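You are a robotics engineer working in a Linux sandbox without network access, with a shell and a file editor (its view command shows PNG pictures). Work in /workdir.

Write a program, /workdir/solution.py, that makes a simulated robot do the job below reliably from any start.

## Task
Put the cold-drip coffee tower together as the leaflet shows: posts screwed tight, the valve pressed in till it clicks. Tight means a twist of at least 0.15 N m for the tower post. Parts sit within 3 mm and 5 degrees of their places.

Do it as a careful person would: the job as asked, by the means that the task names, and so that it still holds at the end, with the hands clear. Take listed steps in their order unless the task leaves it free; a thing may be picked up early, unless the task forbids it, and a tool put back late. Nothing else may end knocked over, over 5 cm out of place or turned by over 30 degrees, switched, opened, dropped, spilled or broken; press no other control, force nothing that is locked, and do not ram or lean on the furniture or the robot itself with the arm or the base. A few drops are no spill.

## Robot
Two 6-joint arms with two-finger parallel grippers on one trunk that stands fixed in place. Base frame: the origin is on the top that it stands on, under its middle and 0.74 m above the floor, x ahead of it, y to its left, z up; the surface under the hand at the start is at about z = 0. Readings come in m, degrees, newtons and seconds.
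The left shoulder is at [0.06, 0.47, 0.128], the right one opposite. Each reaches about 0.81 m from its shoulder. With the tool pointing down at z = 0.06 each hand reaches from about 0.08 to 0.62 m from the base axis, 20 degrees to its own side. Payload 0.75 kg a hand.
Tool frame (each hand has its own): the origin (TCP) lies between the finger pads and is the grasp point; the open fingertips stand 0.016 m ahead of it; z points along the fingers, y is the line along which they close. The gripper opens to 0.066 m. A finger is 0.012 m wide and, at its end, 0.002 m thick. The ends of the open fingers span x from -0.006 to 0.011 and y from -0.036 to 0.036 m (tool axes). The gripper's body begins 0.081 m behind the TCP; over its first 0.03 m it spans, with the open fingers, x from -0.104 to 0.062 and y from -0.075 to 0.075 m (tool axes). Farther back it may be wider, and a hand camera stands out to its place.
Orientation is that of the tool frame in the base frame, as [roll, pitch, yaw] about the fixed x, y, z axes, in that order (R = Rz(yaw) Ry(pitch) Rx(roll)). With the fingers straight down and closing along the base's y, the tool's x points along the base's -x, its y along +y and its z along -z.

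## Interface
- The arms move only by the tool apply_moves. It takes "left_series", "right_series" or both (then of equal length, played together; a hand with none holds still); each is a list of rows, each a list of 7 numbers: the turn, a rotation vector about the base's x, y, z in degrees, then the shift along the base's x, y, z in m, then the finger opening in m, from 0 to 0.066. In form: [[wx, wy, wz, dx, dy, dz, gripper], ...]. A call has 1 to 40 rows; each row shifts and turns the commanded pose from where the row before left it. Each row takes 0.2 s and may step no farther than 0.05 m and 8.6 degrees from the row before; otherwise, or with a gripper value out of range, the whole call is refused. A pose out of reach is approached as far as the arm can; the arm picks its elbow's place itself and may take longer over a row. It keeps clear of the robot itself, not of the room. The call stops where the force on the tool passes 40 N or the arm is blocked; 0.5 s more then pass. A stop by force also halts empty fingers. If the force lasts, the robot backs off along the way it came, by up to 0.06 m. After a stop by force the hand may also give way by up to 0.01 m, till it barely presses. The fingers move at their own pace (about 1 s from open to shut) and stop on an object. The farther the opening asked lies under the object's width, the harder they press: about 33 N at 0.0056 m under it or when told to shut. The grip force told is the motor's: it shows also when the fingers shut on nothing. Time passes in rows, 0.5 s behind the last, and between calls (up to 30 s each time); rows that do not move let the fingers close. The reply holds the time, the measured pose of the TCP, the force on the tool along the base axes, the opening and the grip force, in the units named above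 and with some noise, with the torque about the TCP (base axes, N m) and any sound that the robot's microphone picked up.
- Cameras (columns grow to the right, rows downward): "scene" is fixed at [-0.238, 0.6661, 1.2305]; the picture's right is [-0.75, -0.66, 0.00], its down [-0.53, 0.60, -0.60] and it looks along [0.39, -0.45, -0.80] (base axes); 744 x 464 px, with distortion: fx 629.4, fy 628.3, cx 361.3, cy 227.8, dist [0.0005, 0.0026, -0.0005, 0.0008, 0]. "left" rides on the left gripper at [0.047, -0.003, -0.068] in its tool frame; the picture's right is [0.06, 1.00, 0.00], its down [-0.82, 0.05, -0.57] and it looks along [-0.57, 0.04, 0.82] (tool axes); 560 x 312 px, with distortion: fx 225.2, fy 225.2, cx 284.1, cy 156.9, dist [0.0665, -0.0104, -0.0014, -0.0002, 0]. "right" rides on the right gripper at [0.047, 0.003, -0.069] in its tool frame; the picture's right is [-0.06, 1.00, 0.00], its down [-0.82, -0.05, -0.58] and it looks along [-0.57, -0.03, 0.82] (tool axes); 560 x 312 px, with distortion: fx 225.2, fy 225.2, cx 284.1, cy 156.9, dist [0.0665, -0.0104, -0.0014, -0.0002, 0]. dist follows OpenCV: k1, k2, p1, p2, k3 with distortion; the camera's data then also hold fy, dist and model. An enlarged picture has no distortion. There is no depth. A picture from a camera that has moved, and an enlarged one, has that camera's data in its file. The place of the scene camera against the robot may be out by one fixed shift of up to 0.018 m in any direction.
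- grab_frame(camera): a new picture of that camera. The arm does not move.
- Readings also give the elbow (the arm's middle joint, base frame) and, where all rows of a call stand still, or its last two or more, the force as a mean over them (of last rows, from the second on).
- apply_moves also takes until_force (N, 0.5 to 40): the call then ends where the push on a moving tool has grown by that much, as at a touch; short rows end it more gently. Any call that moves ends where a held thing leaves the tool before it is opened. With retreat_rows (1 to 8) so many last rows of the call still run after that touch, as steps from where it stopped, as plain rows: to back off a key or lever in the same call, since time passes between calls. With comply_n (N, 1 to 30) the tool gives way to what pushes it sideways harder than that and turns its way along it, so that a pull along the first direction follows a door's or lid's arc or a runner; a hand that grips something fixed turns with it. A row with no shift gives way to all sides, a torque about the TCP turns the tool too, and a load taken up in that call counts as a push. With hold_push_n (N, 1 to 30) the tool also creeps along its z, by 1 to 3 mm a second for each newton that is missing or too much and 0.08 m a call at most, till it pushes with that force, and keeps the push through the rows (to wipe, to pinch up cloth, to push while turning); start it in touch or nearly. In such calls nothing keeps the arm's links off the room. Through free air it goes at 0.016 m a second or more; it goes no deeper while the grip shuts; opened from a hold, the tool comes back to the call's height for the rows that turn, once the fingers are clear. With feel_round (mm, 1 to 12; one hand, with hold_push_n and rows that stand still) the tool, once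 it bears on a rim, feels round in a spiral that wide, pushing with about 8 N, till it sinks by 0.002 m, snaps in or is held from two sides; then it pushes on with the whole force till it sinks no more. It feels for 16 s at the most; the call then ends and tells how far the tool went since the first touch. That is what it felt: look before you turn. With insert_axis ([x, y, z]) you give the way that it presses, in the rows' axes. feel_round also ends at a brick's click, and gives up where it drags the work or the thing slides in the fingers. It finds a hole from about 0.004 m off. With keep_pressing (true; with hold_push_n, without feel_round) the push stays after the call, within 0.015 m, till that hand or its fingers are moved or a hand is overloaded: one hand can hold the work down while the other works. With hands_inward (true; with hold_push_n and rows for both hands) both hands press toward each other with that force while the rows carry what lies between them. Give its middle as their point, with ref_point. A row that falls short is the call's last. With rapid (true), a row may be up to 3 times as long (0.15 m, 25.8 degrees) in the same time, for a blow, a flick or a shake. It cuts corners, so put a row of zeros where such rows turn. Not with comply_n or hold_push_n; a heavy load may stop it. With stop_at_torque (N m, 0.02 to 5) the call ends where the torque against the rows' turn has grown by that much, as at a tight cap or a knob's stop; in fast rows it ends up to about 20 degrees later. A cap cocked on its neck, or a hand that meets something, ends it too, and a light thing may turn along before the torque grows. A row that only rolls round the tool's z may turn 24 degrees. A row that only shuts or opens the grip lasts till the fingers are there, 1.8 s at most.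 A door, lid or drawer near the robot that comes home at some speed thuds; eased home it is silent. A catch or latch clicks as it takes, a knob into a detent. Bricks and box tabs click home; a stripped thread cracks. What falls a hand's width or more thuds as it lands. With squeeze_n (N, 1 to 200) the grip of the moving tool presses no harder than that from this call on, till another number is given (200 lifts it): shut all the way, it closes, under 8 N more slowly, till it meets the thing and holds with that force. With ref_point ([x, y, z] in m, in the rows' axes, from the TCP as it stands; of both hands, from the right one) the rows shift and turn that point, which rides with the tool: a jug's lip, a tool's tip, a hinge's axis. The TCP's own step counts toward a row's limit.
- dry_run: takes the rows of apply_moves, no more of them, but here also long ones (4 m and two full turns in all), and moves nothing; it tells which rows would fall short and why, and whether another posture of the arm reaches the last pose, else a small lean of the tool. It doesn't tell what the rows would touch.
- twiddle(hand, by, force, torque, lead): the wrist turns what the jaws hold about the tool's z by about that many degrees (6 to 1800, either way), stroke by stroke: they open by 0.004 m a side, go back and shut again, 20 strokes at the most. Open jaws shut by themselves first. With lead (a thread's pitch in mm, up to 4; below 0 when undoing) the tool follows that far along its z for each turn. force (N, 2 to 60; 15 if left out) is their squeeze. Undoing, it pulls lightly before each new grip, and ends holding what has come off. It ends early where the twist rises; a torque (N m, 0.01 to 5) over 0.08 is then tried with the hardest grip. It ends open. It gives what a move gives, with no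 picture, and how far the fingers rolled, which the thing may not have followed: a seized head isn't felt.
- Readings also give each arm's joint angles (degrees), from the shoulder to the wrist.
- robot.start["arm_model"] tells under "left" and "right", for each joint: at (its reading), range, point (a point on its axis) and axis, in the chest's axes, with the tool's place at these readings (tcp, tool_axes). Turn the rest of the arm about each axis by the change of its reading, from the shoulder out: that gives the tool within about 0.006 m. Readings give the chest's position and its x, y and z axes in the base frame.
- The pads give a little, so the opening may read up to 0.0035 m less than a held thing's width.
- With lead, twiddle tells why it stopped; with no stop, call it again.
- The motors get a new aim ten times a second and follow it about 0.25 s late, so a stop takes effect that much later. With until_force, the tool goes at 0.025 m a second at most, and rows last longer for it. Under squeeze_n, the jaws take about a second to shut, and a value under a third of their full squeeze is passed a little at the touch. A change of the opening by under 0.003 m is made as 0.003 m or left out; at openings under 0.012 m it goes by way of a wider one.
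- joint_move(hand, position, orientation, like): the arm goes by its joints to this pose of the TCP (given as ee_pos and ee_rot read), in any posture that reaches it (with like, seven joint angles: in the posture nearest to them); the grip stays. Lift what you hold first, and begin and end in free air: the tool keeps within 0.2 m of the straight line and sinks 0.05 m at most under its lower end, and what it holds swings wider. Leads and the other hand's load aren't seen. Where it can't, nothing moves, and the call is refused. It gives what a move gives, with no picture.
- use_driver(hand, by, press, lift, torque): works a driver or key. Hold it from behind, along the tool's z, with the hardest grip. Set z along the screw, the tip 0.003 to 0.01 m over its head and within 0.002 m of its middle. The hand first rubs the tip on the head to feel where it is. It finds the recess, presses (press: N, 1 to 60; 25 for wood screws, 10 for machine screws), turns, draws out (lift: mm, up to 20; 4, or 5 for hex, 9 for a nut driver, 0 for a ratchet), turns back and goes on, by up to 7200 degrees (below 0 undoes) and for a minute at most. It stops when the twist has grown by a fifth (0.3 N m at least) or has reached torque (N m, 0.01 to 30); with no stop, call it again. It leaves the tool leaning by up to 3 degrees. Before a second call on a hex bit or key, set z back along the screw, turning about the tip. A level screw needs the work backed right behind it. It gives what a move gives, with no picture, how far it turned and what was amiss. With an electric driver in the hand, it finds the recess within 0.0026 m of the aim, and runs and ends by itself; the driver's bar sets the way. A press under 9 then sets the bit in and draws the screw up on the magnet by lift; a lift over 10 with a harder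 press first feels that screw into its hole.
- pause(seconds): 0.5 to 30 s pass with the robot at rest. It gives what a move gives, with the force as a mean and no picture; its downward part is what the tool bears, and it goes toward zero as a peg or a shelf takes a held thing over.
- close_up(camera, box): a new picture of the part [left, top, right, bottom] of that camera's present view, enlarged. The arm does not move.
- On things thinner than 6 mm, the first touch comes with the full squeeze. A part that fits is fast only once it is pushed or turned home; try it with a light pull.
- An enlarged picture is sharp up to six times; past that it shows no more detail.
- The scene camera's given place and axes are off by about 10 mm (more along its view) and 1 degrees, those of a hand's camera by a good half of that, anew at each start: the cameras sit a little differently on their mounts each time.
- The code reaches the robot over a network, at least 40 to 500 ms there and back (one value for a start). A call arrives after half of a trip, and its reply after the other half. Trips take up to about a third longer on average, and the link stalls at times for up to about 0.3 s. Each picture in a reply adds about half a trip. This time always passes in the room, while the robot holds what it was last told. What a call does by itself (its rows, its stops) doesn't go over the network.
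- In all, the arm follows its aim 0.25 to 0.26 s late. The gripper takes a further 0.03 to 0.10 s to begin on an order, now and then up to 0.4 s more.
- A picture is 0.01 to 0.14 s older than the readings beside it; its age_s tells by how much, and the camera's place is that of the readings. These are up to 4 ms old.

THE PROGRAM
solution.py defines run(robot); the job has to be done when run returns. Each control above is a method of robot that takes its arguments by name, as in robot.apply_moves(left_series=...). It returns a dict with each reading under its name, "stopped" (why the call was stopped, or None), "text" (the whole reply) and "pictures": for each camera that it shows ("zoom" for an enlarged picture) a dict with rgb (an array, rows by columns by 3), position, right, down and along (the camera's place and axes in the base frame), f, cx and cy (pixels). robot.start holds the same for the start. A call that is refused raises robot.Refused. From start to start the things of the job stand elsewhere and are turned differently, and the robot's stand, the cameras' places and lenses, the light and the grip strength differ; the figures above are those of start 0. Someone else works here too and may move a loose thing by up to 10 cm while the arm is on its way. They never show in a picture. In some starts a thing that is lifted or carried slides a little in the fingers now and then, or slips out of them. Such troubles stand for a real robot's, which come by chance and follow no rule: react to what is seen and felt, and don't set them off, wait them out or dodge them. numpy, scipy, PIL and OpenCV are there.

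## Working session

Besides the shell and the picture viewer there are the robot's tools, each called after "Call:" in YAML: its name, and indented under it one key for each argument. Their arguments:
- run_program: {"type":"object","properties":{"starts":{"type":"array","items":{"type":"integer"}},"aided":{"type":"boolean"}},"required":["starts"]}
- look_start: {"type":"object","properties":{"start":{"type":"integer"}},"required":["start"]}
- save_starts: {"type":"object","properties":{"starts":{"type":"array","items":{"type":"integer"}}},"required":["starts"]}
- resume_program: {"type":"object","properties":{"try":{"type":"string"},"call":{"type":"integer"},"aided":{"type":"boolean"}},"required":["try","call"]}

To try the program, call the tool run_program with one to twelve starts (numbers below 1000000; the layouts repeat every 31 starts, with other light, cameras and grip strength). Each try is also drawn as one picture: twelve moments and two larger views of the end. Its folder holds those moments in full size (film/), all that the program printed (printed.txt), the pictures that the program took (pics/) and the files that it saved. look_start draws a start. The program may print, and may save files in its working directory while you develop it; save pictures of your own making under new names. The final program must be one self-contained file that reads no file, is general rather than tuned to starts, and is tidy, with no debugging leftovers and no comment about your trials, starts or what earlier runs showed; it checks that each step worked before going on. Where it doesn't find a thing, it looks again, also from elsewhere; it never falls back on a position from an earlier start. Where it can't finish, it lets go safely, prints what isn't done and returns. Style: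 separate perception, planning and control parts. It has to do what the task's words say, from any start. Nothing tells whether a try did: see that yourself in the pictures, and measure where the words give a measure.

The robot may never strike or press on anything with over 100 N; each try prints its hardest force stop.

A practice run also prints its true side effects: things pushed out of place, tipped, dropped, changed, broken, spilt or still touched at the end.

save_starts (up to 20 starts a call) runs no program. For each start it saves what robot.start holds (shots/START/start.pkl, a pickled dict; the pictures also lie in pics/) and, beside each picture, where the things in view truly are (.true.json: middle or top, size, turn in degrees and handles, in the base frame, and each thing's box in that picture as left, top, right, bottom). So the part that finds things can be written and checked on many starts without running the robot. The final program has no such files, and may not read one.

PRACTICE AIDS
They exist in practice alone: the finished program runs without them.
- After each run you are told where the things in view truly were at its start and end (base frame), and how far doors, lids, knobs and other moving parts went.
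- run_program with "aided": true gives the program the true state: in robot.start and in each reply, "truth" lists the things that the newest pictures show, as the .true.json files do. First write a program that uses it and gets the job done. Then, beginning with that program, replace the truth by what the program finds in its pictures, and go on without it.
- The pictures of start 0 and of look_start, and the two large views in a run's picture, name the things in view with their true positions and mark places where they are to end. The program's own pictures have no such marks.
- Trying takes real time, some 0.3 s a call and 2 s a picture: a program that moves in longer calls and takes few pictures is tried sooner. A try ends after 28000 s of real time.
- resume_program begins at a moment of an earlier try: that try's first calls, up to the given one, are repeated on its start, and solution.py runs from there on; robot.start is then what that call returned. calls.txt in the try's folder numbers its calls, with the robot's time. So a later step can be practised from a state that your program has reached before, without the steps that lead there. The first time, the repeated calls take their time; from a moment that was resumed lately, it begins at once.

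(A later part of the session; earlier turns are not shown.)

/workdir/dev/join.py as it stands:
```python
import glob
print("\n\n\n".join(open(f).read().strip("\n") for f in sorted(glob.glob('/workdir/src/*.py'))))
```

```bash
cd /workdir && ls && ls dev src && wc -l src/*.py && cat dev/x6.py && cat dev/mk.sh && df -h . | tail -1
```

```text
__pycache__
dev
pics
runs
shots
solution.py
src
start0
tmp
dev:
boot.py
boot2.py
colours.py
e1.py
e2.py
e3.py
e4.py
e5.py
ed.py
ends.py
env.py
finds.py
firstv.py
fitfinger.py
fitprof.py
flaws.py
geo0.py
gmm.py
hook.py
inhand.py
join.py
lib0.py
mk.sh
pano.py
plan.py
replay.py
s1.py
sh.py
sheet.py
sum.sh
t1.py
t10.py
t11.py
t2.py
t3.py
t4.py
t5.py
t6.py
t7.py
t8.py
t9.py
theld.py
tplan.py
tsearch.py
tturn.py
x1.py
x2.py
x3.py
x4.py
x5.py
x6.py

src:
00_head.py
10_solids.py
12_parts.py
14_furniture.py
20_arm_model.py
22_robot_shapes.py
30_vision.py
35_search.py
40_estimate.py
45_world.py
50_room.py
52_views.py
54_grasps.py
56_errands.py
70_control.py
75_hand.py
80_task.py
   114 src/00_head.py
   232 src/10_solids.py
    39 src/12_parts.py
    20 src/14_furniture.py
    51 src/20_arm_model.py
    46 src/22_robot_shapes.py
   357 src/30_vision.py
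   141 src/35_search.py
   183 src/40_estimate.py
   330 src/45_world.py
   146 src/50_room.py
    36 src/52_views.py
   219 src/54_grasps.py
    81 src/56_errands.py
   174 src/70_control.py
   339 src/75_hand.py
   367 src/80_task.py
  2875 total
_k=int(os.getcwd().split('start')[-1])
_ALL={s.shape.name for s in STEPS}
_FORCE={41:(_ALL,0),43:({'post','valve','lid','filter stone'},35),44:({'cup','flask','funnel'},40),45:({'post','sprinkler dish','carafe','pale shelf'},40),47:({'post','cup','valve'},55)}.get(_k,(set(),0))
_dropped=set(); _fetch=Builder.fetch
def _f2(self,step):
    hand=_fetch(self,step); n=step.shape.name
    if n in _FORCE[0] and n not in _dropped:
        _dropped.add(n)
        if _FORCE[1]:
            ax=hand.tool[:3,Y]; c=hand.tool[:3,3]
            for sg in (1,-1):
                T=shift(*c)@frame(Rotation.from_rotvec(ax*sg*_FORCE[1]*DEG).as_matrix(),np.zeros(3))@shift(*-c)@hand.tool
                if np.isfinite(hand.room(hand.held).cost(T[None],hand.arm.opening)[0]):
                    hand.glide(T); break
        hand.arm.set_grip(hand.arm.opening+.012); hand.arm.set_grip(0); log('PRINT FORCED DROP',n)
        raise Interrupted('forced drop')
    return hand
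Builder.fetch=_f2
#!/bin/bash
# mk.sh [extra dev files...] : development build; mk.sh final : clean build
cd /workdir
if [ "$1" = final ]; then python3 dev/join.py > solution.py; else (python3 dev/join.py; cat dev/hook.py "$@") > solution.py; fi
python3 -m py_compile solution.py && wc -l solution.py
/dev/vda        252G   22G   60G  27% /
```

```bash
cd /workdir && dev/mk.sh dev/x6.py && cat src/80_task.py src/56_errands.py
```

```text
3047 solution.py
# ======================================================================================
# TASK
# ======================================================================================

@dataclass(frozen=True)
class Step:
    """A line of the leaflet, in millimetres: a part goes onto its support, and in by `depth`."""
    shape: Shape
    support: Shape
    at: tuple
    depth: float
    drops: tuple = (0,)
    fastening: float = 0    # how much of the way is made by screwing or pressing
    twist: float = 0        # the degrees by which it is started on its thread


STEPS = [
    Step(CARAFE, BASE, (0, 0, 24), 6),
    Step(FUNNEL, CARAFE, (0, 0, 65), 7),
    Step(DARK_SHELF, BASE, (0, 0, 124), 22),
    *(Step(POST, BASE, (x, y, 136), 10, fastening=5, twist=30) for x, y in STUDS),
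    Step(CUP, DARK_SHELF, (0, 0, -6), 18),
    Step(STONE, CUP, (0, 0, 21.5), 52.5, (0, 4, 8, 13, 18)),
    Step(DISH, CUP, (0, 0, 67), 7),
    Step(PALE_SHELF, BASE, (0, 0, 222), 14),
    Step(VALVE, PALE_SHELF, (0, 0, -12), 24, fastening=3),
    Step(FLASK, VALVE, (0, 0, 29), 11),
    Step(LID, FLASK, (0, 0, 72), 8),
]
FURNITURE = [LEAFLET, RACK, BLOCK]


class Scout:
    """Gets to know the table, and finds again what has moved."""
    SWEEP = [(0.3, 0), (0.3, -0.3), (0.5, 0), (0.5, -0.3), (0.15, -0.2), (0.3, 0.25), (0.15, 0.2), (0.55, 0.2), (0.3, -0.5)]

    def __init__(self, world, hands):
        self.world, self.hands = world, hands

    def turn_of(self, name):
        """Gets the other arm out of the way, and returns the named hand."""
        self.hands[OTHER_HAND[name]].park()
        return self.hands[name]

    def fold_arms(self):
        eye = self.world.mount("scene")[:3, 3]
        points = np.array(list(itertools.product(np.linspace(0.1, 0.55, 8), np.linspace(-0.5, 0.4, 12), (0, 0.1))))
        for hand in self.hands.values():
            hand.parking = parking(hand.name, eye, points, 1.0 + 3 * (np.abs(points[:, Y]) < 0.15))[0]
            hand.arm.take_over()
            hand.arm.follow([at_waist(FOLDED[0], hand.arm.q[WAIST]), hand.parking], 0.2)

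    def survey(self, base):
        """Finds all things, and calibrates the arms and the cameras on them."""
        world = self.world
        self.fold_arms()
        shots = [world.panorama()]
        world.find(shots, [base])
        world.find(shots)
        if not base.known:
            self.search()
        if not base.known:
            raise Trouble("the base can't be found")
        for hand in self.hands.values():
            inward = -1 if hand.name == "left" else 1
            targets = [(carry(world.pose(base), 0.06 * UP[None])[0], 0.3)] * 3
            targets += [(SHOULDERS[hand.name] * [1, 1, 0] + turn(Z, inward * waist * DEG)[:3, X] * 0.34, 0.38)
                        for waist in (80, 45, 5)]
            seen_from = []
            for target, distance in targets:
                if shot := self.turn_of(hand.name).look_from_afar(target, distance, seen_from):
                    shots.append(shot)
                    world.observe_fingers(shot)
                    world.review(shot, [base])
                    world.estimate.solve(1)
        world.confirm(shots)
        world.find(shots[:0:-1] + shots[:1])
        for thing in self.loose_parts():
            if thing.shape.round and not world.stands_flat(thing):
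                self.study(thing)
        world.estimate.solve()

    def study(self, thing):
        """Looks at a newly found thing from several sides, and forgets it if that doesn't bear it out."""
        world = self.world
        shots = [world.photograph("scene", carry(world.pose(thing), thing.shape.skin))]
        shots += self.views(world.centre(thing), 0.27, 2)
        if thing.shape.round:
            world.reconsider(shots, thing)
        world.confirm(shots, [thing])

    def views(self, target, distance, count, points=None):
        """Shots of a place by the empty hands, the nearer hand first, each from a new posture."""
        for name in sorted(HANDS, key=lambda name: length(SHOULDERS[name] - target)):
            seen_from = []
            while count and len(seen_from) < 2 and not self.hands[name].held:
                if not (shot := self.turn_of(name).look_from_afar(target, distance, seen_from, points)):
                    break
                count -= 1
                yield shot

    def loose_parts(self):
        return [thing for thing in self.world.placed() if thing.bearer is None and thing.shape not in FURNITURE]

    def missing(self):
        return [thing for thing in self.world.lost() if thing.shape not in FURNITURE]

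    def take_stock(self):
        """Checks from the scene camera that the loose parts are still where they were."""
        world = self.world
        for hand in self.hands.values():
            if not hand.held:
                hand.park()
        for thing in self.loose_parts():
            world.loosen_on_table(thing, 2)
        shot = world.panorama()
        for thing, verdict in world.review(shot).items():
            if thing.shape is BASE:
                if world.verify([shot], thing) is False:
                    world.lose(thing)
            elif verdict is False and thing.bearer is None:
                world.loosen_on_table(thing, 8)
                if world.look("scene", [thing])[1][thing] is False:
                    world.lose(thing)

    def _searching_views(self):
        for hand in self.hands.values():
            hand.park()
        places = [thing.last_seen * [1, 1, 0] for thing in self.missing() if thing.last_seen is not None]
        for place in places:
            yield self.world.photograph("scene", place + 0.13 * np.array(list(itertools.product((-1, 1), (-1, 1), (0, 1)))))
        yield self.world.panorama()
        for place in places:
            yield from self.views(place, 0.3, 2)
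        colours = [thing.shape.colour for thing in self.missing()]
        for place in [self.world.centre(thing) for thing in self.loose_parts() if thing.shape.colour in colours]:
            yield from self.views(place, 0.25, 1)
        for place in self.SWEEP:
            yield from self.views(np.array([*place, 0]), 0.3, 1)

    def search(self):
        """Looks for the missing parts: where they were last seen, at the parts that look alike, then all over."""
        world, views = self.world, self._searching_views()
        while self.missing() and (shot := next(views, None)):
            if shot.name in HANDS:
                world.confirm([shot], [thing for thing in self.loose_parts() if thing.shape is not BASE])
            wanted = self.missing()
            world.find([shot])
            for thing in wanted:
                if thing.known:
                    self.study(thing)


class Builder:
    """Puts the tower together, step by step."""
    ATTEMPTS = 14

    def __init__(self, robot):
        self.world = World(Link(robot), [BASE, *FURNITURE, *(step.shape for step in STEPS)])
        self.hands = {name: Hand(self.world, name) for name in HANDS}
        self.scout = Scout(self.world, self.hands)
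        self.base = self.world.things[0]
        self.parts = {}         # the thing that was chosen for each step
        self.done = []
        self.failures = []      # the errands that went wrong
        self.goes = []          # the hands that have tried to fasten the present part
        self.errand = None

    def room_of(self, name, *but, caution=1):
        return Room(self.world, name, but, self.hands[OTHER_HAND[name]].parking, caution)

    def dispatcher(self, thing, step, caution):
        rooms = [self.room_of(name, thing, caution=caution) for name in HANDS]
        return Dispatcher(self.world, rooms, thing, self.seat_of(step))

    def loaded_hand(self):
        return next((hand for hand in self.hands.values() if hand.held), None)

    def seat_of(self, step):
        support = next(thing for thing in self.world.things if thing.shape is step.support)
        return Seat(support, shift(*np.array(step.at) * MM + step.fastening * MM * UP), (step.depth - step.fastening) * MM,
                    tuple(drop * MM for drop in step.drops), step.twist * DEG, step.fastening * MM)

    def build(self):
        self.scout.survey(self.base)
        for step in STEPS:
            self.install(step)
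            self.done.append(step)

    def install(self, step):
        """Works at a step till it is done; each attempt goes on from how things are then."""
        self.world.link.clicks, self.goes = 0, []
        for attempt in range(self.ATTEMPTS):
            try:
                self.world.sum_up()
                if attempt:
                    self.recover(step)
                if self.is_placed(step) or self.place(step):
                    return self.fasten(step) if step.fastening else None
            except Exception as trouble:
                print(f"{step.shape.name}: {trouble}")
                self.failures += [self.errand] if self.errand else []
        raise Trouble(f"the {step.shape.name} could not be put in its place")

    def is_placed(self, step):
        return step in self.parts and self.parts[step].seated

    def recover(self, step):
        """Gets the hands clear and looks how things are."""
        for hand in self.hands.values():
            hand.recover()
        self.scout.take_stock()
        thing, seat = self.parts.get(step), self.seat_of(step)
        if thing and not thing.known and self.base.known:
            last_seen = thing.last_seen
            if length((last_seen - seat.pose(self.world)[:3, 3])[:2]) < 0.04 and not self.check(thing, seat):
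                thing.last_seen = last_seen

    def place(self, step):
        """Brings the step's part to its seat, or only to a better place on the table; tells which."""
        world, hand = self.world, self.loaded_hand()
        if not hand or not self.base.known:
            self.scout.search()
        if not self.base.known:
            raise Trouble("the base can't be found")
        if not hand:
            hand = self.fetch(step)
        elif self.failures.count(self.errand) > 1:
            self.put_down(step, self.failures.count(self.errand) - 2)
            return False
        thing, seat = self.errand.thing, self.errand.seat
        if not seat.support:
            hand.put_down(seat)
            return False
        world.loosen_on_table(self.base, 1)
        hand.insert(seat, hand.bring(seat, self.overhead()), self.hands[OTHER_HAND[hand.name]])
        if seat.twist:
            hand.swing(shift(*seat.pose(world)[:3, 3]), -seat.twist)
            thing.turned = seat.twist
        hand.let_go()
        if not self.check(thing, seat, hand):
            raise Trouble(f"the {step.shape.name} has not stayed in its place")
        return True

    def fetch(self, step):
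        """Picks up a part for the step; returns the hand that holds it."""
        self.errand = None
        things = [thing for thing in self.scout.loose_parts() if thing.shape is step.shape]
        if not things:
            raise Trouble(f"the {step.shape.name} can't be found")
        for caution in (1, 0.6):
            errand = min((self.dispatcher(thing, step, caution).errand(self.failures) for thing in things),
                         key=lambda errand: errand.cost)
            if np.isfinite(errand.cost):
                break
        else:
            raise Trouble(f"no hand can bring the {step.shape.name} to its place")
        self.errand, self.parts[step] = errand, errand.thing
        hand = self.scout.turn_of(errand.hand)
        hand.take(errand.thing, errand.grasp)
        hand.rise(0.04)
        hand.inspect()
        return hand

    def put_down(self, step, attempt):
        """Sets the held part down on the table, at another place with each attempt."""
        hand = self.loaded_hand()
        ways = self.dispatcher(hand.held, step, 0.6).ways_down(hand.grasp)
        if not ways:
            raise Trouble(f"there is no place to put the {step.shape.name} down")
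        hand.put_down(ways[attempt % len(ways)])

    def overhead(self):
        return max(self.world.pose(thing)[Z, 3] + thing.shape.height for thing in self.world.tower(self.base)) + 0.015

    def check(self, thing, seat, hand=None):
        """Looks whether a thing is in its seat. If not, it counts as loose from here on, or as lost."""
        world, shots = self.world, []
        usual = doubt(1.5, 2 + seat.proud / MM / 2, 2.5, 1.5)

        def expect():
            world.assume(thing, shift(z=-seat.proud / 2) @ seat.pose(world), usual, seat.support)

        expect()
        shots += [hand.look(thing)[0]] if hand else []
        shots.append(world.look("scene", [thing])[0])
        more = self.scout.views(world.centre(thing), 0.22, 3, carry(world.pose(thing), thing.shape.skin))
        while True:
            seen = any([world.observe(shot, thing) for shot in shots]) or world.look_harder(shots, thing, usual)
            if seen and seat.takes(world, thing):
                break
            if not (shot := next(more, None)):
                world.assume_loose(thing, world.pose(thing), 3)
                verdicts = [world.observe(shot, thing) for shot in shots]
                if verdicts.count(True) <= max(verdicts.count(False), 1):
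                    world.disown(thing)
                return False
            expect()
            world.review(shot)
            shots.insert(0, shot)
        if not seat.proud:
            world.assume(thing, seat.pose(world), doubt(0.7, 0.3, 0.3, 0.4), seat.support)
            for shot in shots:
                world.observe(shot, thing)
        return True

    def fasten(self, step):
        """Screws or presses the step's part home, and checks that it is."""
        world, thing, seat = self.world, self.parts[step], self.seat_of(step)
        self.errand = None
        hand = self.screw(thing) if step.shape is POST else self.press(thing)
        world.loosen_on_table(self.base, 2)
        if not self.check(thing, seat, hand):
            raise Trouble(f"the {step.shape.name} has come out of its place")
        home = shift(z=-seat.proud) @ seat.pose(world)
        if world.pose(thing)[Z, 3] - home[Z, 3] > 3 * MM:
            raise Trouble(f"the {step.shape.name} is not home")
        world.assume(thing, home, doubt(0.3, 0.3, 0.3, 0.4), seat.support)

    def screw(self, post):
        axis = shift(*self.world.pose(post)[:3, 3])
        strokes = {name: best_stroke(self.room_of(name), axis) for name in HANDS}
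        hand = self.hand_for("turn the post", {name: stroke.cost for name, stroke in strokes.items()})
        hand.screw(post, strokes[hand.name])
        return hand

    def press(self, valve):
        if self.world.link.clicks:
            return None
        floor = carry(self.world.pose(valve), 29 * MM * UP[None])[0]
        pokes = {name: best_poke(self.room_of(name), floor) for name in HANDS}
        hand = self.hand_for("press the valve", {name: cost for name, (cost, _) in pokes.items()})
        hand.press(valve, pokes[hand.name][1])
        if not self.world.link.clicks:
            raise Trouble("the valve has not clicked")
        return hand

    def hand_for(self, work, costs):
        """The hand for which some work is easiest; one that has had a go at it already counts for less."""
        name = min(HANDS, key=lambda name: costs[name] + self.goes.count(name))
        if not np.isfinite(costs[name]):
            raise Trouble(f"no hand can {work}")
        self.goes.append(name)
        return self.scout.turn_of(name)

    def finish(self):
        """Lets go of what is still held, and gets the hands clear."""
        for hand, attempt in itertools.product(self.hands.values(), range(3)):
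            try:
                if hand.held or not hand.parked:
                    hand.recover()
                if hand.held:
                    self.put_down(STEPS[len(self.done)], attempt)
                hand.park()
            except Exception as trouble:
                print(f"{hand.name} hand: {trouble}")


def run(robot):
    builder = Builder(robot)
    try:
        builder.build()
    except Exception as trouble:
        print(f"Stopped: {trouble}.")
    builder.finish()
    left = [step.shape.name for step in STEPS if step not in builder.done]
    print("Not done: " + ", ".join(left) + "." if left else "The tower is built.")
@dataclass(eq=False)
class Errand:
    """A hand takes a thing by a grasp and sets it on a seat."""
    cost: float
    hand: str
    thing: Thing
    grasp: Grasp
    seat: Seat


DETOUR_COST = 4.5


def rests(world, thing):
    """Seats on free parts of the table: as upright as the thing rests safely, then on its side if it has toppled."""
    shape = thing.shape
    spots = np.array(list(itertools.product(np.arange(0.13, 0.52, 0.02), np.arange(-0.4, 0.41, 0.02), [0.01])))
    others = FIXTURES + [(other.shape, world.pose(other)) for other in world.placed() if other is not thing]
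    space = np.min([other.distance(carry(inverse(pose), spots)) for other, pose in others], axis=0) - shape.radius
    chosen = []
    for k in np.argsort(0.03 * length(spots - [0.3, 0, 0]) - np.minimum(space, 0.06)):
        if space[k] > 0.01 and all(length(spots[k] - other) > 0.1 for other in chosen):
            chosen.append(spots[k])
    tilts = [resting_tilts(shape)[shape is VALVE]]
    if shape.round and tilt_of(world.pose(thing)) > 75 * DEG:
        tilts.append(np.pi / 2)
    for tilt in tilts:
        ways = attitudes(shape, [tilt])[::3]
        for spot, way in itertools.product(chosen[:10 if len(ways) == 1 else 6], ways):
            yield Seat(None, shift(*spot[:2]) @ way, 0.01)


def dislikes(failures, hand, shape):
    """An extra cost for each of a shape's grasps that is like one that has failed."""
    turns = np.array([grasp.tool[:3, :3] for grasp in grasps_of(shape)])
    unlike = [3 - np.sum(turns * errand.grasp.tool[:3, :3], axis=(1, 2))
              for errand in failures if errand.hand == hand and errand.thing.shape is shape]
    return sum((0.3 + 1.5 * np.exp(-5 * difference) for difference in unlike), np.zeros(len(turns)))


class Dispatcher:
    """Chooses by which hand and grasp, and by way of which rests on the table, a thing gets to its seat.

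    Costs come as tables with a row for each hand and a column for each grasp.
    """

    def __init__(self, world, rooms, thing, seat):
        self.world, self.rooms, self.thing = world, rooms, thing
        self.seats, self.remaining = [seat], [self._setting(seat)]

    def _setting(self, seat):
        return np.array([seating_costs(room, self.thing.shape, seat.pose(self.world), seat) for room in self.rooms])

    def _taking(self, pose):
        return np.array([taking_costs(room, self.thing.shape, levelled(self.thing.shape, pose)) for room in self.rooms])

    def _onward(self, rest):
        """The least cost of getting from a rest to the seat, by the ways known so far."""
        return np.min(self._taking(rest.local) + self.remaining)

    def errand(self, failures):
        """The first errand of the best way for a thing that lies about; its cost is infinite if there is none."""
        shape = self.thing.shape
        taking = self._taking(self.world.pose(self.thing)) + [dislikes(failures, hand, shape) for hand in HANDS]
        least_by_detour = taking.min() + self.remaining[0].min() + DETOUR_COST
        for rest in rests(self.world, self.thing):
            if np.min(taking + self.remaining) > least_by_detour and np.isfinite(onward := self._onward(rest)):
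                self.seats.append(rest)
                self.remaining.append(self._setting(rest) + DETOUR_COST + onward)
        costs = taking + self.remaining
        seat, hand, grasp = np.unravel_index(costs.argmin(), costs.shape)
        return Errand(costs.min(), HANDS[hand], self.thing, grasps_of(shape)[grasp], self.seats[seat])

    def ways_down(self, grasp):
        """The rests on which the thing can be put down from the hand that holds it, best first."""
        cell = HANDS.index(self.thing.bearer), grasps_of(self.thing.shape).index(grasp)
        options = [(cost + min(self._onward(rest), 30), rest) for rest in rests(self.world, self.thing)
                   if np.isfinite(cost := self._setting(rest)[cell])]
        return [rest for _, rest in sorted(options, key=lambda option: option[0])]
```

Call:
run_program:
  starts: [41,43,44,45,47,34]
  aided: true

```text
start 41: the program ran to its end; ended at 2162 s after 1167 calls; force stops 0; side effects: none; picture: runs/029_start41/film.png
truly, at the start (base frame, m): coffee tower base middle [0.218, 0.029, 0.073], turned -82.0 degrees; coffee carafe middle [0.438, 0.162, 0.036], turned 8.0 degrees; carafe funnel middle [0.326, 0.208, 0.01], turned -45.0 degrees; dark tower shelf middle [0.175, 0.266, 0.006], turned 127.0 degrees; pale tower shelf middle [0.288, 0.486, 0.014], turned 54.0 degrees; grounds cup middle [0.365, -0.064, 0.037], turned 57.0 degrees; filter stone middle [0.459, -0.406, 0.022], turned -130.0 degrees; sprinkler dish middle [0.145, -0.2, 0.01], turned 26.0 degrees; water flask middle [0.55, 0.054, 0.04], turned -86.0 degrees; flask lid middle [0.291, -0.313, 0.014], turned 176.0 degrees; tower post middle [0.365, -0.192, 0.05], turned -61.0 degrees; tower post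 middle [0.336, -0.137, 0.05], turned -61.0 degrees; tower post middle [0.272, -0.23, 0.05], turned -76.0 degrees; drip valve middle [0.66, -0.241, 0.02], turned -122.0 degrees; leaflet middle [0.654, 0.34, 0.133], turned -90.0 degrees
truly, at the end (base frame, m): coffee tower base middle [0.221, 0.029, 0.073], turned -82.0 degrees; coffee carafe middle [0.207, 0.027, 0.06], turned 149.0 degrees; carafe funnel middle [0.208, 0.026, 0.099], turned 101.0 degrees; dark tower shelf middle [0.233, 0.03, 0.13], turned -82.0 degrees; pale tower shelf middle [0.233, 0.031, 0.228], turned -82.0 degrees; grounds cup middle [0.208, 0.026, 0.155], turned 73.0 degrees; filter stone middle [0.207, 0.025, 0.161], turned 77.0 degrees; sprinkler dish middle [0.207, 0.027, 0.195], turned -152.0 degrees; water flask middle [0.208, 0.026, 0.279], turned -30.0 degrees; flask lid middle [0.208, 0.026, 0.326], turned -11.0 degrees; tower post middle [0.218, -0.045, 0.186], turned -147.0 degrees; tower post middle [0.197, 0.098, 0.186], turned -144.0 degrees; tower post middle [0.269, 0.036, 0.186], turned -50.0 degrees; drip valve middle [0.208, 0.027, 0.23], turned -52.0 degrees
[52] carafe: forced drop
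[119] funnel: forced drop
[140] funnel: the funnel is not where it was
[205] dark shelf: forced drop
[274] post: forced drop
[404] post: the post is not where it was
[663] cup: forced drop
[731] filter stone: forced drop
[799] sprinkler dish: forced drop
[864] pale shelf: forced drop
[886] pale shelf: the pale shelf is not where it was
[949] valve: forced drop
[1049] flask: forced drop
[1115] lid: forced drop
[1167] The tower is built.
[1167] real 2093s, in calls 1882s, calls 1167, cwd /workdir/runs/029_start41

start 43: the program ran to its end; ended at 2344 s after 1287 calls; force stops 0; side effects: none; picture: runs/029_start43/film.png
truly, at the start (base frame, m): coffee tower base middle [0.418, 0.031, 0.073], turned 162.0 degrees; coffee carafe middle [0.23, 0.07, 0.036], turned -2.0 degrees; carafe funnel middle [0.228, -0.06, 0.01], turned -86.0 degrees; dark tower shelf middle [0.21, 0.323, 0.015], turned 150.0 degrees; pale tower shelf middle [0.475, 0.336, 0.017], turned 79.0 degrees; grounds cup middle [0.33, -0.486, 0.037], turned -17.0 degrees; filter stone middle [0.144, -0.355, 0.022], turned -152.0 degrees; sprinkler dish middle [0.361, -0.351, 0.01], turned 99.0 degrees; water flask middle [0.329, -0.131, 0.04], turned 53.0 degrees; flask lid middle [0.574, -0.408, 0.014], turned 69.0 degrees; tower post middle [0.187, -0.185, 0.05], turned -75.0 degrees; tower post middle [0.284, -0.231, 0.05], turned -121.0 degrees; tower post middle [0.162, -0.242, 0.05], turned -102.0 degrees; drip valve middle [0.516, -0.233, 0.02], turned 34.0 degrees
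truly, at the end (base frame, m): coffee tower base middle [0.422, 0.036, 0.073], turned 162.0 degrees; coffee carafe middle [0.426, 0.049, 0.06], turned 129.0 degrees; carafe funnel middle [0.426, 0.049, 0.099], turned 98.0 degrees; dark tower shelf middle [0.418, 0.024, 0.13], turned 162.0 degrees; pale tower shelf middle [0.418, 0.026, 0.228], turned 162.0 degrees; grounds cup middle [0.426, 0.049, 0.155], turned -156.0 degrees; filter stone middle [0.427, 0.049, 0.161], turned 139.0 degrees; sprinkler dish middle [0.425, 0.049, 0.195], turned -133.0 degrees; water flask middle [0.425, 0.05, 0.279], turned 34.0 degrees; flask lid middle [0.425, 0.049, 0.326], turned -142.0 degrees; tower post middle [0.494, 0.027, 0.186], turned -172.0 degrees; tower post middle [0.357, 0.071, 0.186], turned 21.0 degrees; tower post middle [0.407, -0.01, 0.186], turned -27.0 degrees; drip valve middle [0.425, 0.05, 0.23], turned -12.0 degrees
[149] post: forced drop
[736] cup: the cup is not where it was
[753] cup: the cup is not where it was
[842] filter stone: forced drop
[1037] valve: the valve is not where it was
[1074] valve: forced drop
[1238] lid: forced drop
[1287] The tower is built.
[1287] real 2387s, in calls 2148s, calls 1287, cwd /workdir/runs/029_start43

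start 44: the program ran to its end; ended at 1981 s after 981 calls; force stops 0; side effects: none; picture: runs/029_start44/film.png
truly, at the start (base frame, m): coffee tower base middle [0.443, 0.052, 0.073], turned -178.0 degrees; coffee carafe middle [0.464, 0.194, 0.036], turned -59.0 degrees; carafe funnel middle [0.35, -0.111, 0.01], turned -62.0 degrees; dark tower shelf middle [0.228, 0.292, 0.018], turned -81.0 degrees; pale tower shelf middle [0.433, 0.415, 0.014], turned 165.0 degrees; grounds cup middle [0.646, -0.302, 0.037], turned -170.0 degrees; filter stone middle [0.284, 0.009, 0.022], turned -155.0 degrees; sprinkler dish middle [0.59, -0.093, 0.01], turned 175.0 degrees; water flask middle [0.232, -0.397, 0.04], turned -36.0 degrees; flask lid middle [0.34, -0.439, 0.014], turned -50.0 degrees; tower post middle [0.151, -0.088, 0.05], turned -53.0 degrees; tower post middle [0.367, -0.236, 0.05], turned -85.0 degrees; tower post middle [0.271, -0.19, 0.05], turned -119.0 degrees; drip valve middle [0.648, -0.202, 0.02], turned 24.0 degrees; leaflet middle [0.654, 0.29, 0.133], turned -90.0 degrees
truly, at the end (base frame, m): coffee tower base middle [0.445, 0.052, 0.073], turned 179.0 degrees; coffee carafe middle [0.446, 0.065, 0.06], turned -151.0 degrees; carafe funnel middle [0.446, 0.064, 0.099], turned -47.0 degrees; dark tower shelf middle [0.445, 0.04, 0.13], turned 179.0 degrees; pale tower shelf middle [0.445, 0.04, 0.228], turned 179.0 degrees; grounds cup middle [0.445, 0.066, 0.155], turned 40.0 degrees; filter stone middle [0.445, 0.067, 0.161], turned 77.0 degrees; sprinkler dish middle [0.445, 0.066, 0.195], turned -101.0 degrees; water flask middle [0.445, 0.065, 0.279], turned -99.0 degrees; flask lid middle [0.445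, 0.064, 0.326], turned 96.0 degrees; tower post middle [0.518, 0.065, 0.186], turned 62.0 degrees; tower post middle [0.445, 0.004, 0.186], turned 57.0 degrees; tower post middle [0.374, 0.067, 0.186], turned -127.0 degrees; drip valve middle [0.446, 0.065, 0.23], turned 38.0 degrees
[82] funnel: forced drop
[656] cup: forced drop
[891] flask: forced drop
[981] The tower is built.
[981] real 2057s, in calls 1906s, calls 981, cwd /workdir/runs/029_start44

start 45: the program ran to its end; ended at 1504 s after 905 calls; force stops 0; side effects: none; picture: runs/029_start45/film.png
truly, at the start (base frame, m): coffee tower base middle [0.237, -0.08, 0.073], turned -88.0 degrees; coffee carafe middle [0.366, 0.122, 0.036], turned -28.0 degrees; carafe funnel middle [0.383, -0.121, 0.01], turned 171.0 degrees; dark tower shelf middle [0.163, 0.237, 0.013], turned 82.0 degrees; pale tower shelf middle [0.363, 0.321, 0.018], turned -85.0 degrees; grounds cup middle [0.306, -0.309, 0.037], turned 179.0 degrees; filter stone middle [0.219, -0.338, 0.022], turned 166.0 degrees; sprinkler dish middle [0.515, -0.432, 0.01], turned 110.0 degrees; water flask middle [0.498, -0.212, 0.04], turned -59.0 degrees; flask lid middle [0.287, -0.429, 0.014], turned -59.0 degrees; tower post middle [0.108, -0.15, 0.05], turned -105.0 degrees; tower post middle [0.195, -0.244, 0.05], turned -106.0 degrees; tower post middle [0.206, -0.406, 0.05], turned -55.0 degrees; drip valve middle [0.606, -0.209, 0.02], turned 130.0 degrees; leaflet middle [0.591, 0.178, 0.133], turned -86.0 degrees
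truly, at the end (base frame, m): coffee tower base middle [0.237, -0.08, 0.073], turned -88.0 degrees; coffee carafe middle [0.224, -0.081, 0.06], turned -131.0 degrees; carafe funnel middle [0.224, -0.081, 0.099], turned 92.0 degrees; dark tower shelf middle [0.248, -0.081, 0.13], turned -88.0 degrees; pale tower shelf middle [0.248, -0.08, 0.228], turned -88.0 degrees; grounds cup middle [0.223, -0.081, 0.155], turned 0.0 degrees; filter stone middle [0.223, -0.079, 0.161], turned 106.0 degrees; sprinkler dish middle [0.223, -0.081, 0.195], turned -150.0 degrees; water flask middle [0.223, -0.08, 0.279], turned 70.0 degrees; flask lid middle [0.223, -0.081, 0.326], turned -72.0 degrees; tower post middle [0.221, -0.009, 0.186], turned -149.0 degrees; tower post middle [0.225, -0.153, 0.186], turned 160.0 degrees; tower post middle [0.285, -0.079, 0.186], turned -53.0 degrees; drip valve middle [0.223, -0.081, 0.23], turned -137.0 degrees
[49] carafe: forced drop
[184] post: forced drop
[655] sprinkler dish: forced drop
[716] pale shelf: forced drop
[905] The tower is built.
[905] real 1637s, in calls 1438s, calls 905, cwd /workdir/runs/029_start45

start 47: the program ran to its end; ended at 1440 s after 821 calls; force stops 0; side effects: none; picture: runs/029_start47/film.png
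truly, at the start (base frame, m): coffee tower base middle [0.311, -0.05, 0.073], turned -87.0 degrees; coffee carafe middle [0.158, 0.12, 0.036], turned -49.0 degrees; carafe funnel middle [0.13, -0.02, 0.01], turned -128.0 degrees; dark tower shelf middle [0.177, 0.31, 0.015], turned -170.0 degrees; pale tower shelf middle [0.37, 0.29, 0.018], turned -90.0 degrees; grounds cup middle [0.312, -0.256, 0.037], turned -10.0 degrees; filter stone middle [0.45, -0.532, 0.022], turned -10.0 degrees; sprinkler dish middle [0.073, -0.277, 0.01], turned -106.0 degrees; water flask middle [0.456, -0.167, 0.042], turned -64.0 degrees; flask lid middle [0.301, -0.388, 0.014], turned 117.0 degrees; tower post middle [0.108, -0.121, 0.05], turned -66.0 degrees; tower post middle [0.155, -0.237, 0.05], turned -120.0 degrees; tower post middle [0.198, -0.296, 0.05], turned -86.0 degrees; drip valve middle [0.535, -0.325, 0.02], turned 19.0 degrees; leaflet middle [0.55, 0.199, 0.133], turned -87.0 degrees
truly, at the end (base frame, m): coffee tower base middle [0.312, -0.051, 0.073], turned -87.0 degrees; coffee carafe middle [0.299, -0.051, 0.06], turned -91.0 degrees; carafe funnel middle [0.3, -0.05, 0.099], turned -121.0 degrees; dark tower shelf middle [0.325, -0.051, 0.13], turned -87.0 degrees; pale tower shelf middle [0.324, -0.05, 0.228], turned -87.0 degrees; grounds cup middle [0.3, -0.053, 0.155], turned 21.0 degrees; filter stone middle [0.299, -0.052, 0.161], turned -135.0 degrees; sprinkler dish middle [0.3, -0.052, 0.195], turned 101.0 degrees; water flask middle [0.298, -0.052, 0.279], turned -46.0 degrees; flask lid middle [0.299, -0.052, 0.326], turned 61.0 degrees; tower post middle [0.295, 0.02, 0.186], turned 70.0 degrees; tower post middle [0.361, -0.049,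 0.186], turned 83.0 degrees; tower post middle [0.302, -0.124, 0.186], turned -172.0 degrees; drip valve middle [0.299, -0.052, 0.23], turned 35.0 degrees; leaflet middle [0.55, 0.199, 0.133], turned -87.0 degrees
[151] post: forced drop
[505] cup: forced drop
[679] valve: forced drop
[821] The tower is built.
[821] real 1542s, in calls 1389s, calls 821, cwd /workdir/runs/029_start47

start 34: the program ran to its end; ended at 1542 s after 936 calls; force stops 0; side effects: none; picture: runs/029_start34/film.png
truly, at the start (base frame, m): coffee tower base middle [0.433, -0.027, 0.073], turned 102.0 degrees; coffee carafe middle [0.453, 0.148, 0.036], turned -1.0 degrees; carafe funnel middle [0.14, 0.106, 0.01], turned -71.0 degrees; dark tower shelf middle [0.284, 0.335, 0.015], turned 96.0 degrees; pale tower shelf middle [0.454, 0.339, 0.018], turned -84.0 degrees; grounds cup middle [0.353, -0.353, 0.037], turned 128.0 degrees; filter stone middle [0.251, -0.07, 0.022], turned -107.0 degrees; sprinkler dish middle [0.476, -0.443, 0.01], turned 0.0 degrees; water flask middle [0.147, -0.304, 0.04], turned -57.0 degrees; flask lid middle [0.579, -0.144, 0.014], turned -157.0 degrees; tower post middle [0.117, -0.059, 0.05], turned -96.0 degrees; tower post middle [0.167, -0.137, 0.05], turned -99.0 degrees; tower post middle [0.248, -0.22, 0.05], turned -54.0 degrees; drip valve middle [0.341, -0.217, 0.02], turned -119.0 degrees
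truly, at the end (base frame, m): coffee tower base middle [0.433, -0.027, 0.073], turned 101.0 degrees; coffee carafe middle [0.447, -0.024, 0.06], turned 25.0 degrees; carafe funnel middle [0.447, -0.023, 0.099], turned 150.0 degrees; dark tower shelf middle [0.422, -0.03, 0.13], turned 101.0 degrees; pale tower shelf middle [0.422, -0.03, 0.228], turned 101.0 degrees; grounds cup middle [0.447, -0.024, 0.155], turned 33.0 degrees; filter stone middle [0.446, -0.024, 0.161], turned -124.0 degrees; sprinkler dish middle [0.446, -0.023, 0.195], turned 58.0 degrees; water flask middle [0.446, -0.025, 0.279], turned -164.0 degrees; flask lid middle [0.445, -0.027, 0.326], turned -167.0 degrees; tower post middle [0.433, 0.046, 0.186], turned -102.0 degrees; tower post middle [0.461, -0.095, 0.186], turned 144.0 degrees; tower post middle [0.386, -0.036, 0.186], turned 44.0 degrees; drip valve middle [0.446, -0.025, 0.23], turned -53.0 degrees
[936] The tower is built.
[936] real 1705s, in calls 1581s, calls 936, cwd /workdir/runs/029_start34
```

```bash
cd /workdir && cat dev/ends.py && python3 dev/ends.py 029 2>&1 | tail -20; ls runs/029_start41 | grep -v '^v[0-9]' | grep -v '^state_' | head -20
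```

```text
exec(open('/workdir/dev/env.py').read())
CH=[('coffee carafe',None),('carafe funnel','coffee carafe'),('grounds cup',None),('filter stone','grounds cup'),('sprinkler dish','grounds cup'),('drip valve',None),('water flask','drip valve'),('flask lid','water flask')]
print(' '*14,*['%-11s'%n.split()[-1] for n,_ in CH]); A=[]
for r in sorted(sum([glob.glob(f'/workdir/runs/{a}_start*') for a in sys.argv[1:]],[])):
    P=pickle.load(open(r+'/pics.pkl','rb')); tr={t['name']:t for n in sorted(P) for t in (P[n]['truth'] or []) if 'centre' in t}
    if not tr: continue
    B=truth_pose(tr['coffee tower base']); row=[]
    for n,p in CH:
        c=np.array(tr[n]['centre']); d=(c-B[:3,3])[:2]; e=(c-tr[p]['centre'])[:2] if p else d
        row.append((length(d)*1000,length(e)*1000,tr[n]['tilt']))
    A.append(row); print('%-14s'%r.split('/')[-1],*['%3.1f %3.1f %-2d '%x for x in row])
print('%-14s'%'mean',*['%3.1f %3.1f %-2d '%tuple(x) for x in np.mean(A,0)])
               carafe      funnel      cup         stone       dish        valve       flask       lid        
029_start34    0.9 0.9 0   1.6 1.0 0   0.9 0.9 0   0.5 1.0 0   1.4 1.4 0   0.6 0.6 0   0.6 0.0 0   2.9 2.2 0  
029_start41    0.6 0.6 0   1.2 1.4 0   1.2 1.2 0   2.2 1.4 0   0.6 1.4 0   0.4 0.4 0   1.2 1.0 0   1.2 0.0 0  
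029_start43    0.2 0.2 0   0.2 0.0 0   0.2 0.2 0   0.8 1.0 0   1.2 1.0 0   1.6 1.6 0   1.6 0.0 0   1.2 1.0 0  
029_start44    0.9 0.9 0   1.7 1.0 0   0.6 0.6 0   1.5 1.0 0   0.6 0.0 0   0.9 0.9 0   0.6 1.0 0   1.5 1.0 0  
029_start45    0.7 0.7 0   0.7 0.0 0   0.7 0.7 0   1.6 2.0 0   0.7 0.0 0   0.7 0.7 0   0.7 1.0 0   0.7 1.0 0  
029_start47    0.9 0.9 0   2.3 1.4 0   2.0 2.0 0   0.6 1.4 0   1.5 1.0 0   0.6 0.6 0   0.6 1.0 0   0.6 1.0 0  
mean           0.7 0.7 0   1.3 0.8 0   0.9 0.9 0   1.2 1.3 0   1.0 0.8 0   0.8 0.8 0   0.9 0.7 0   1.3 1.0 0  
calls.txt
film
film.png
log.txt
pics
pics.pkl
printed.txt
rec.pkl
solution.py
```

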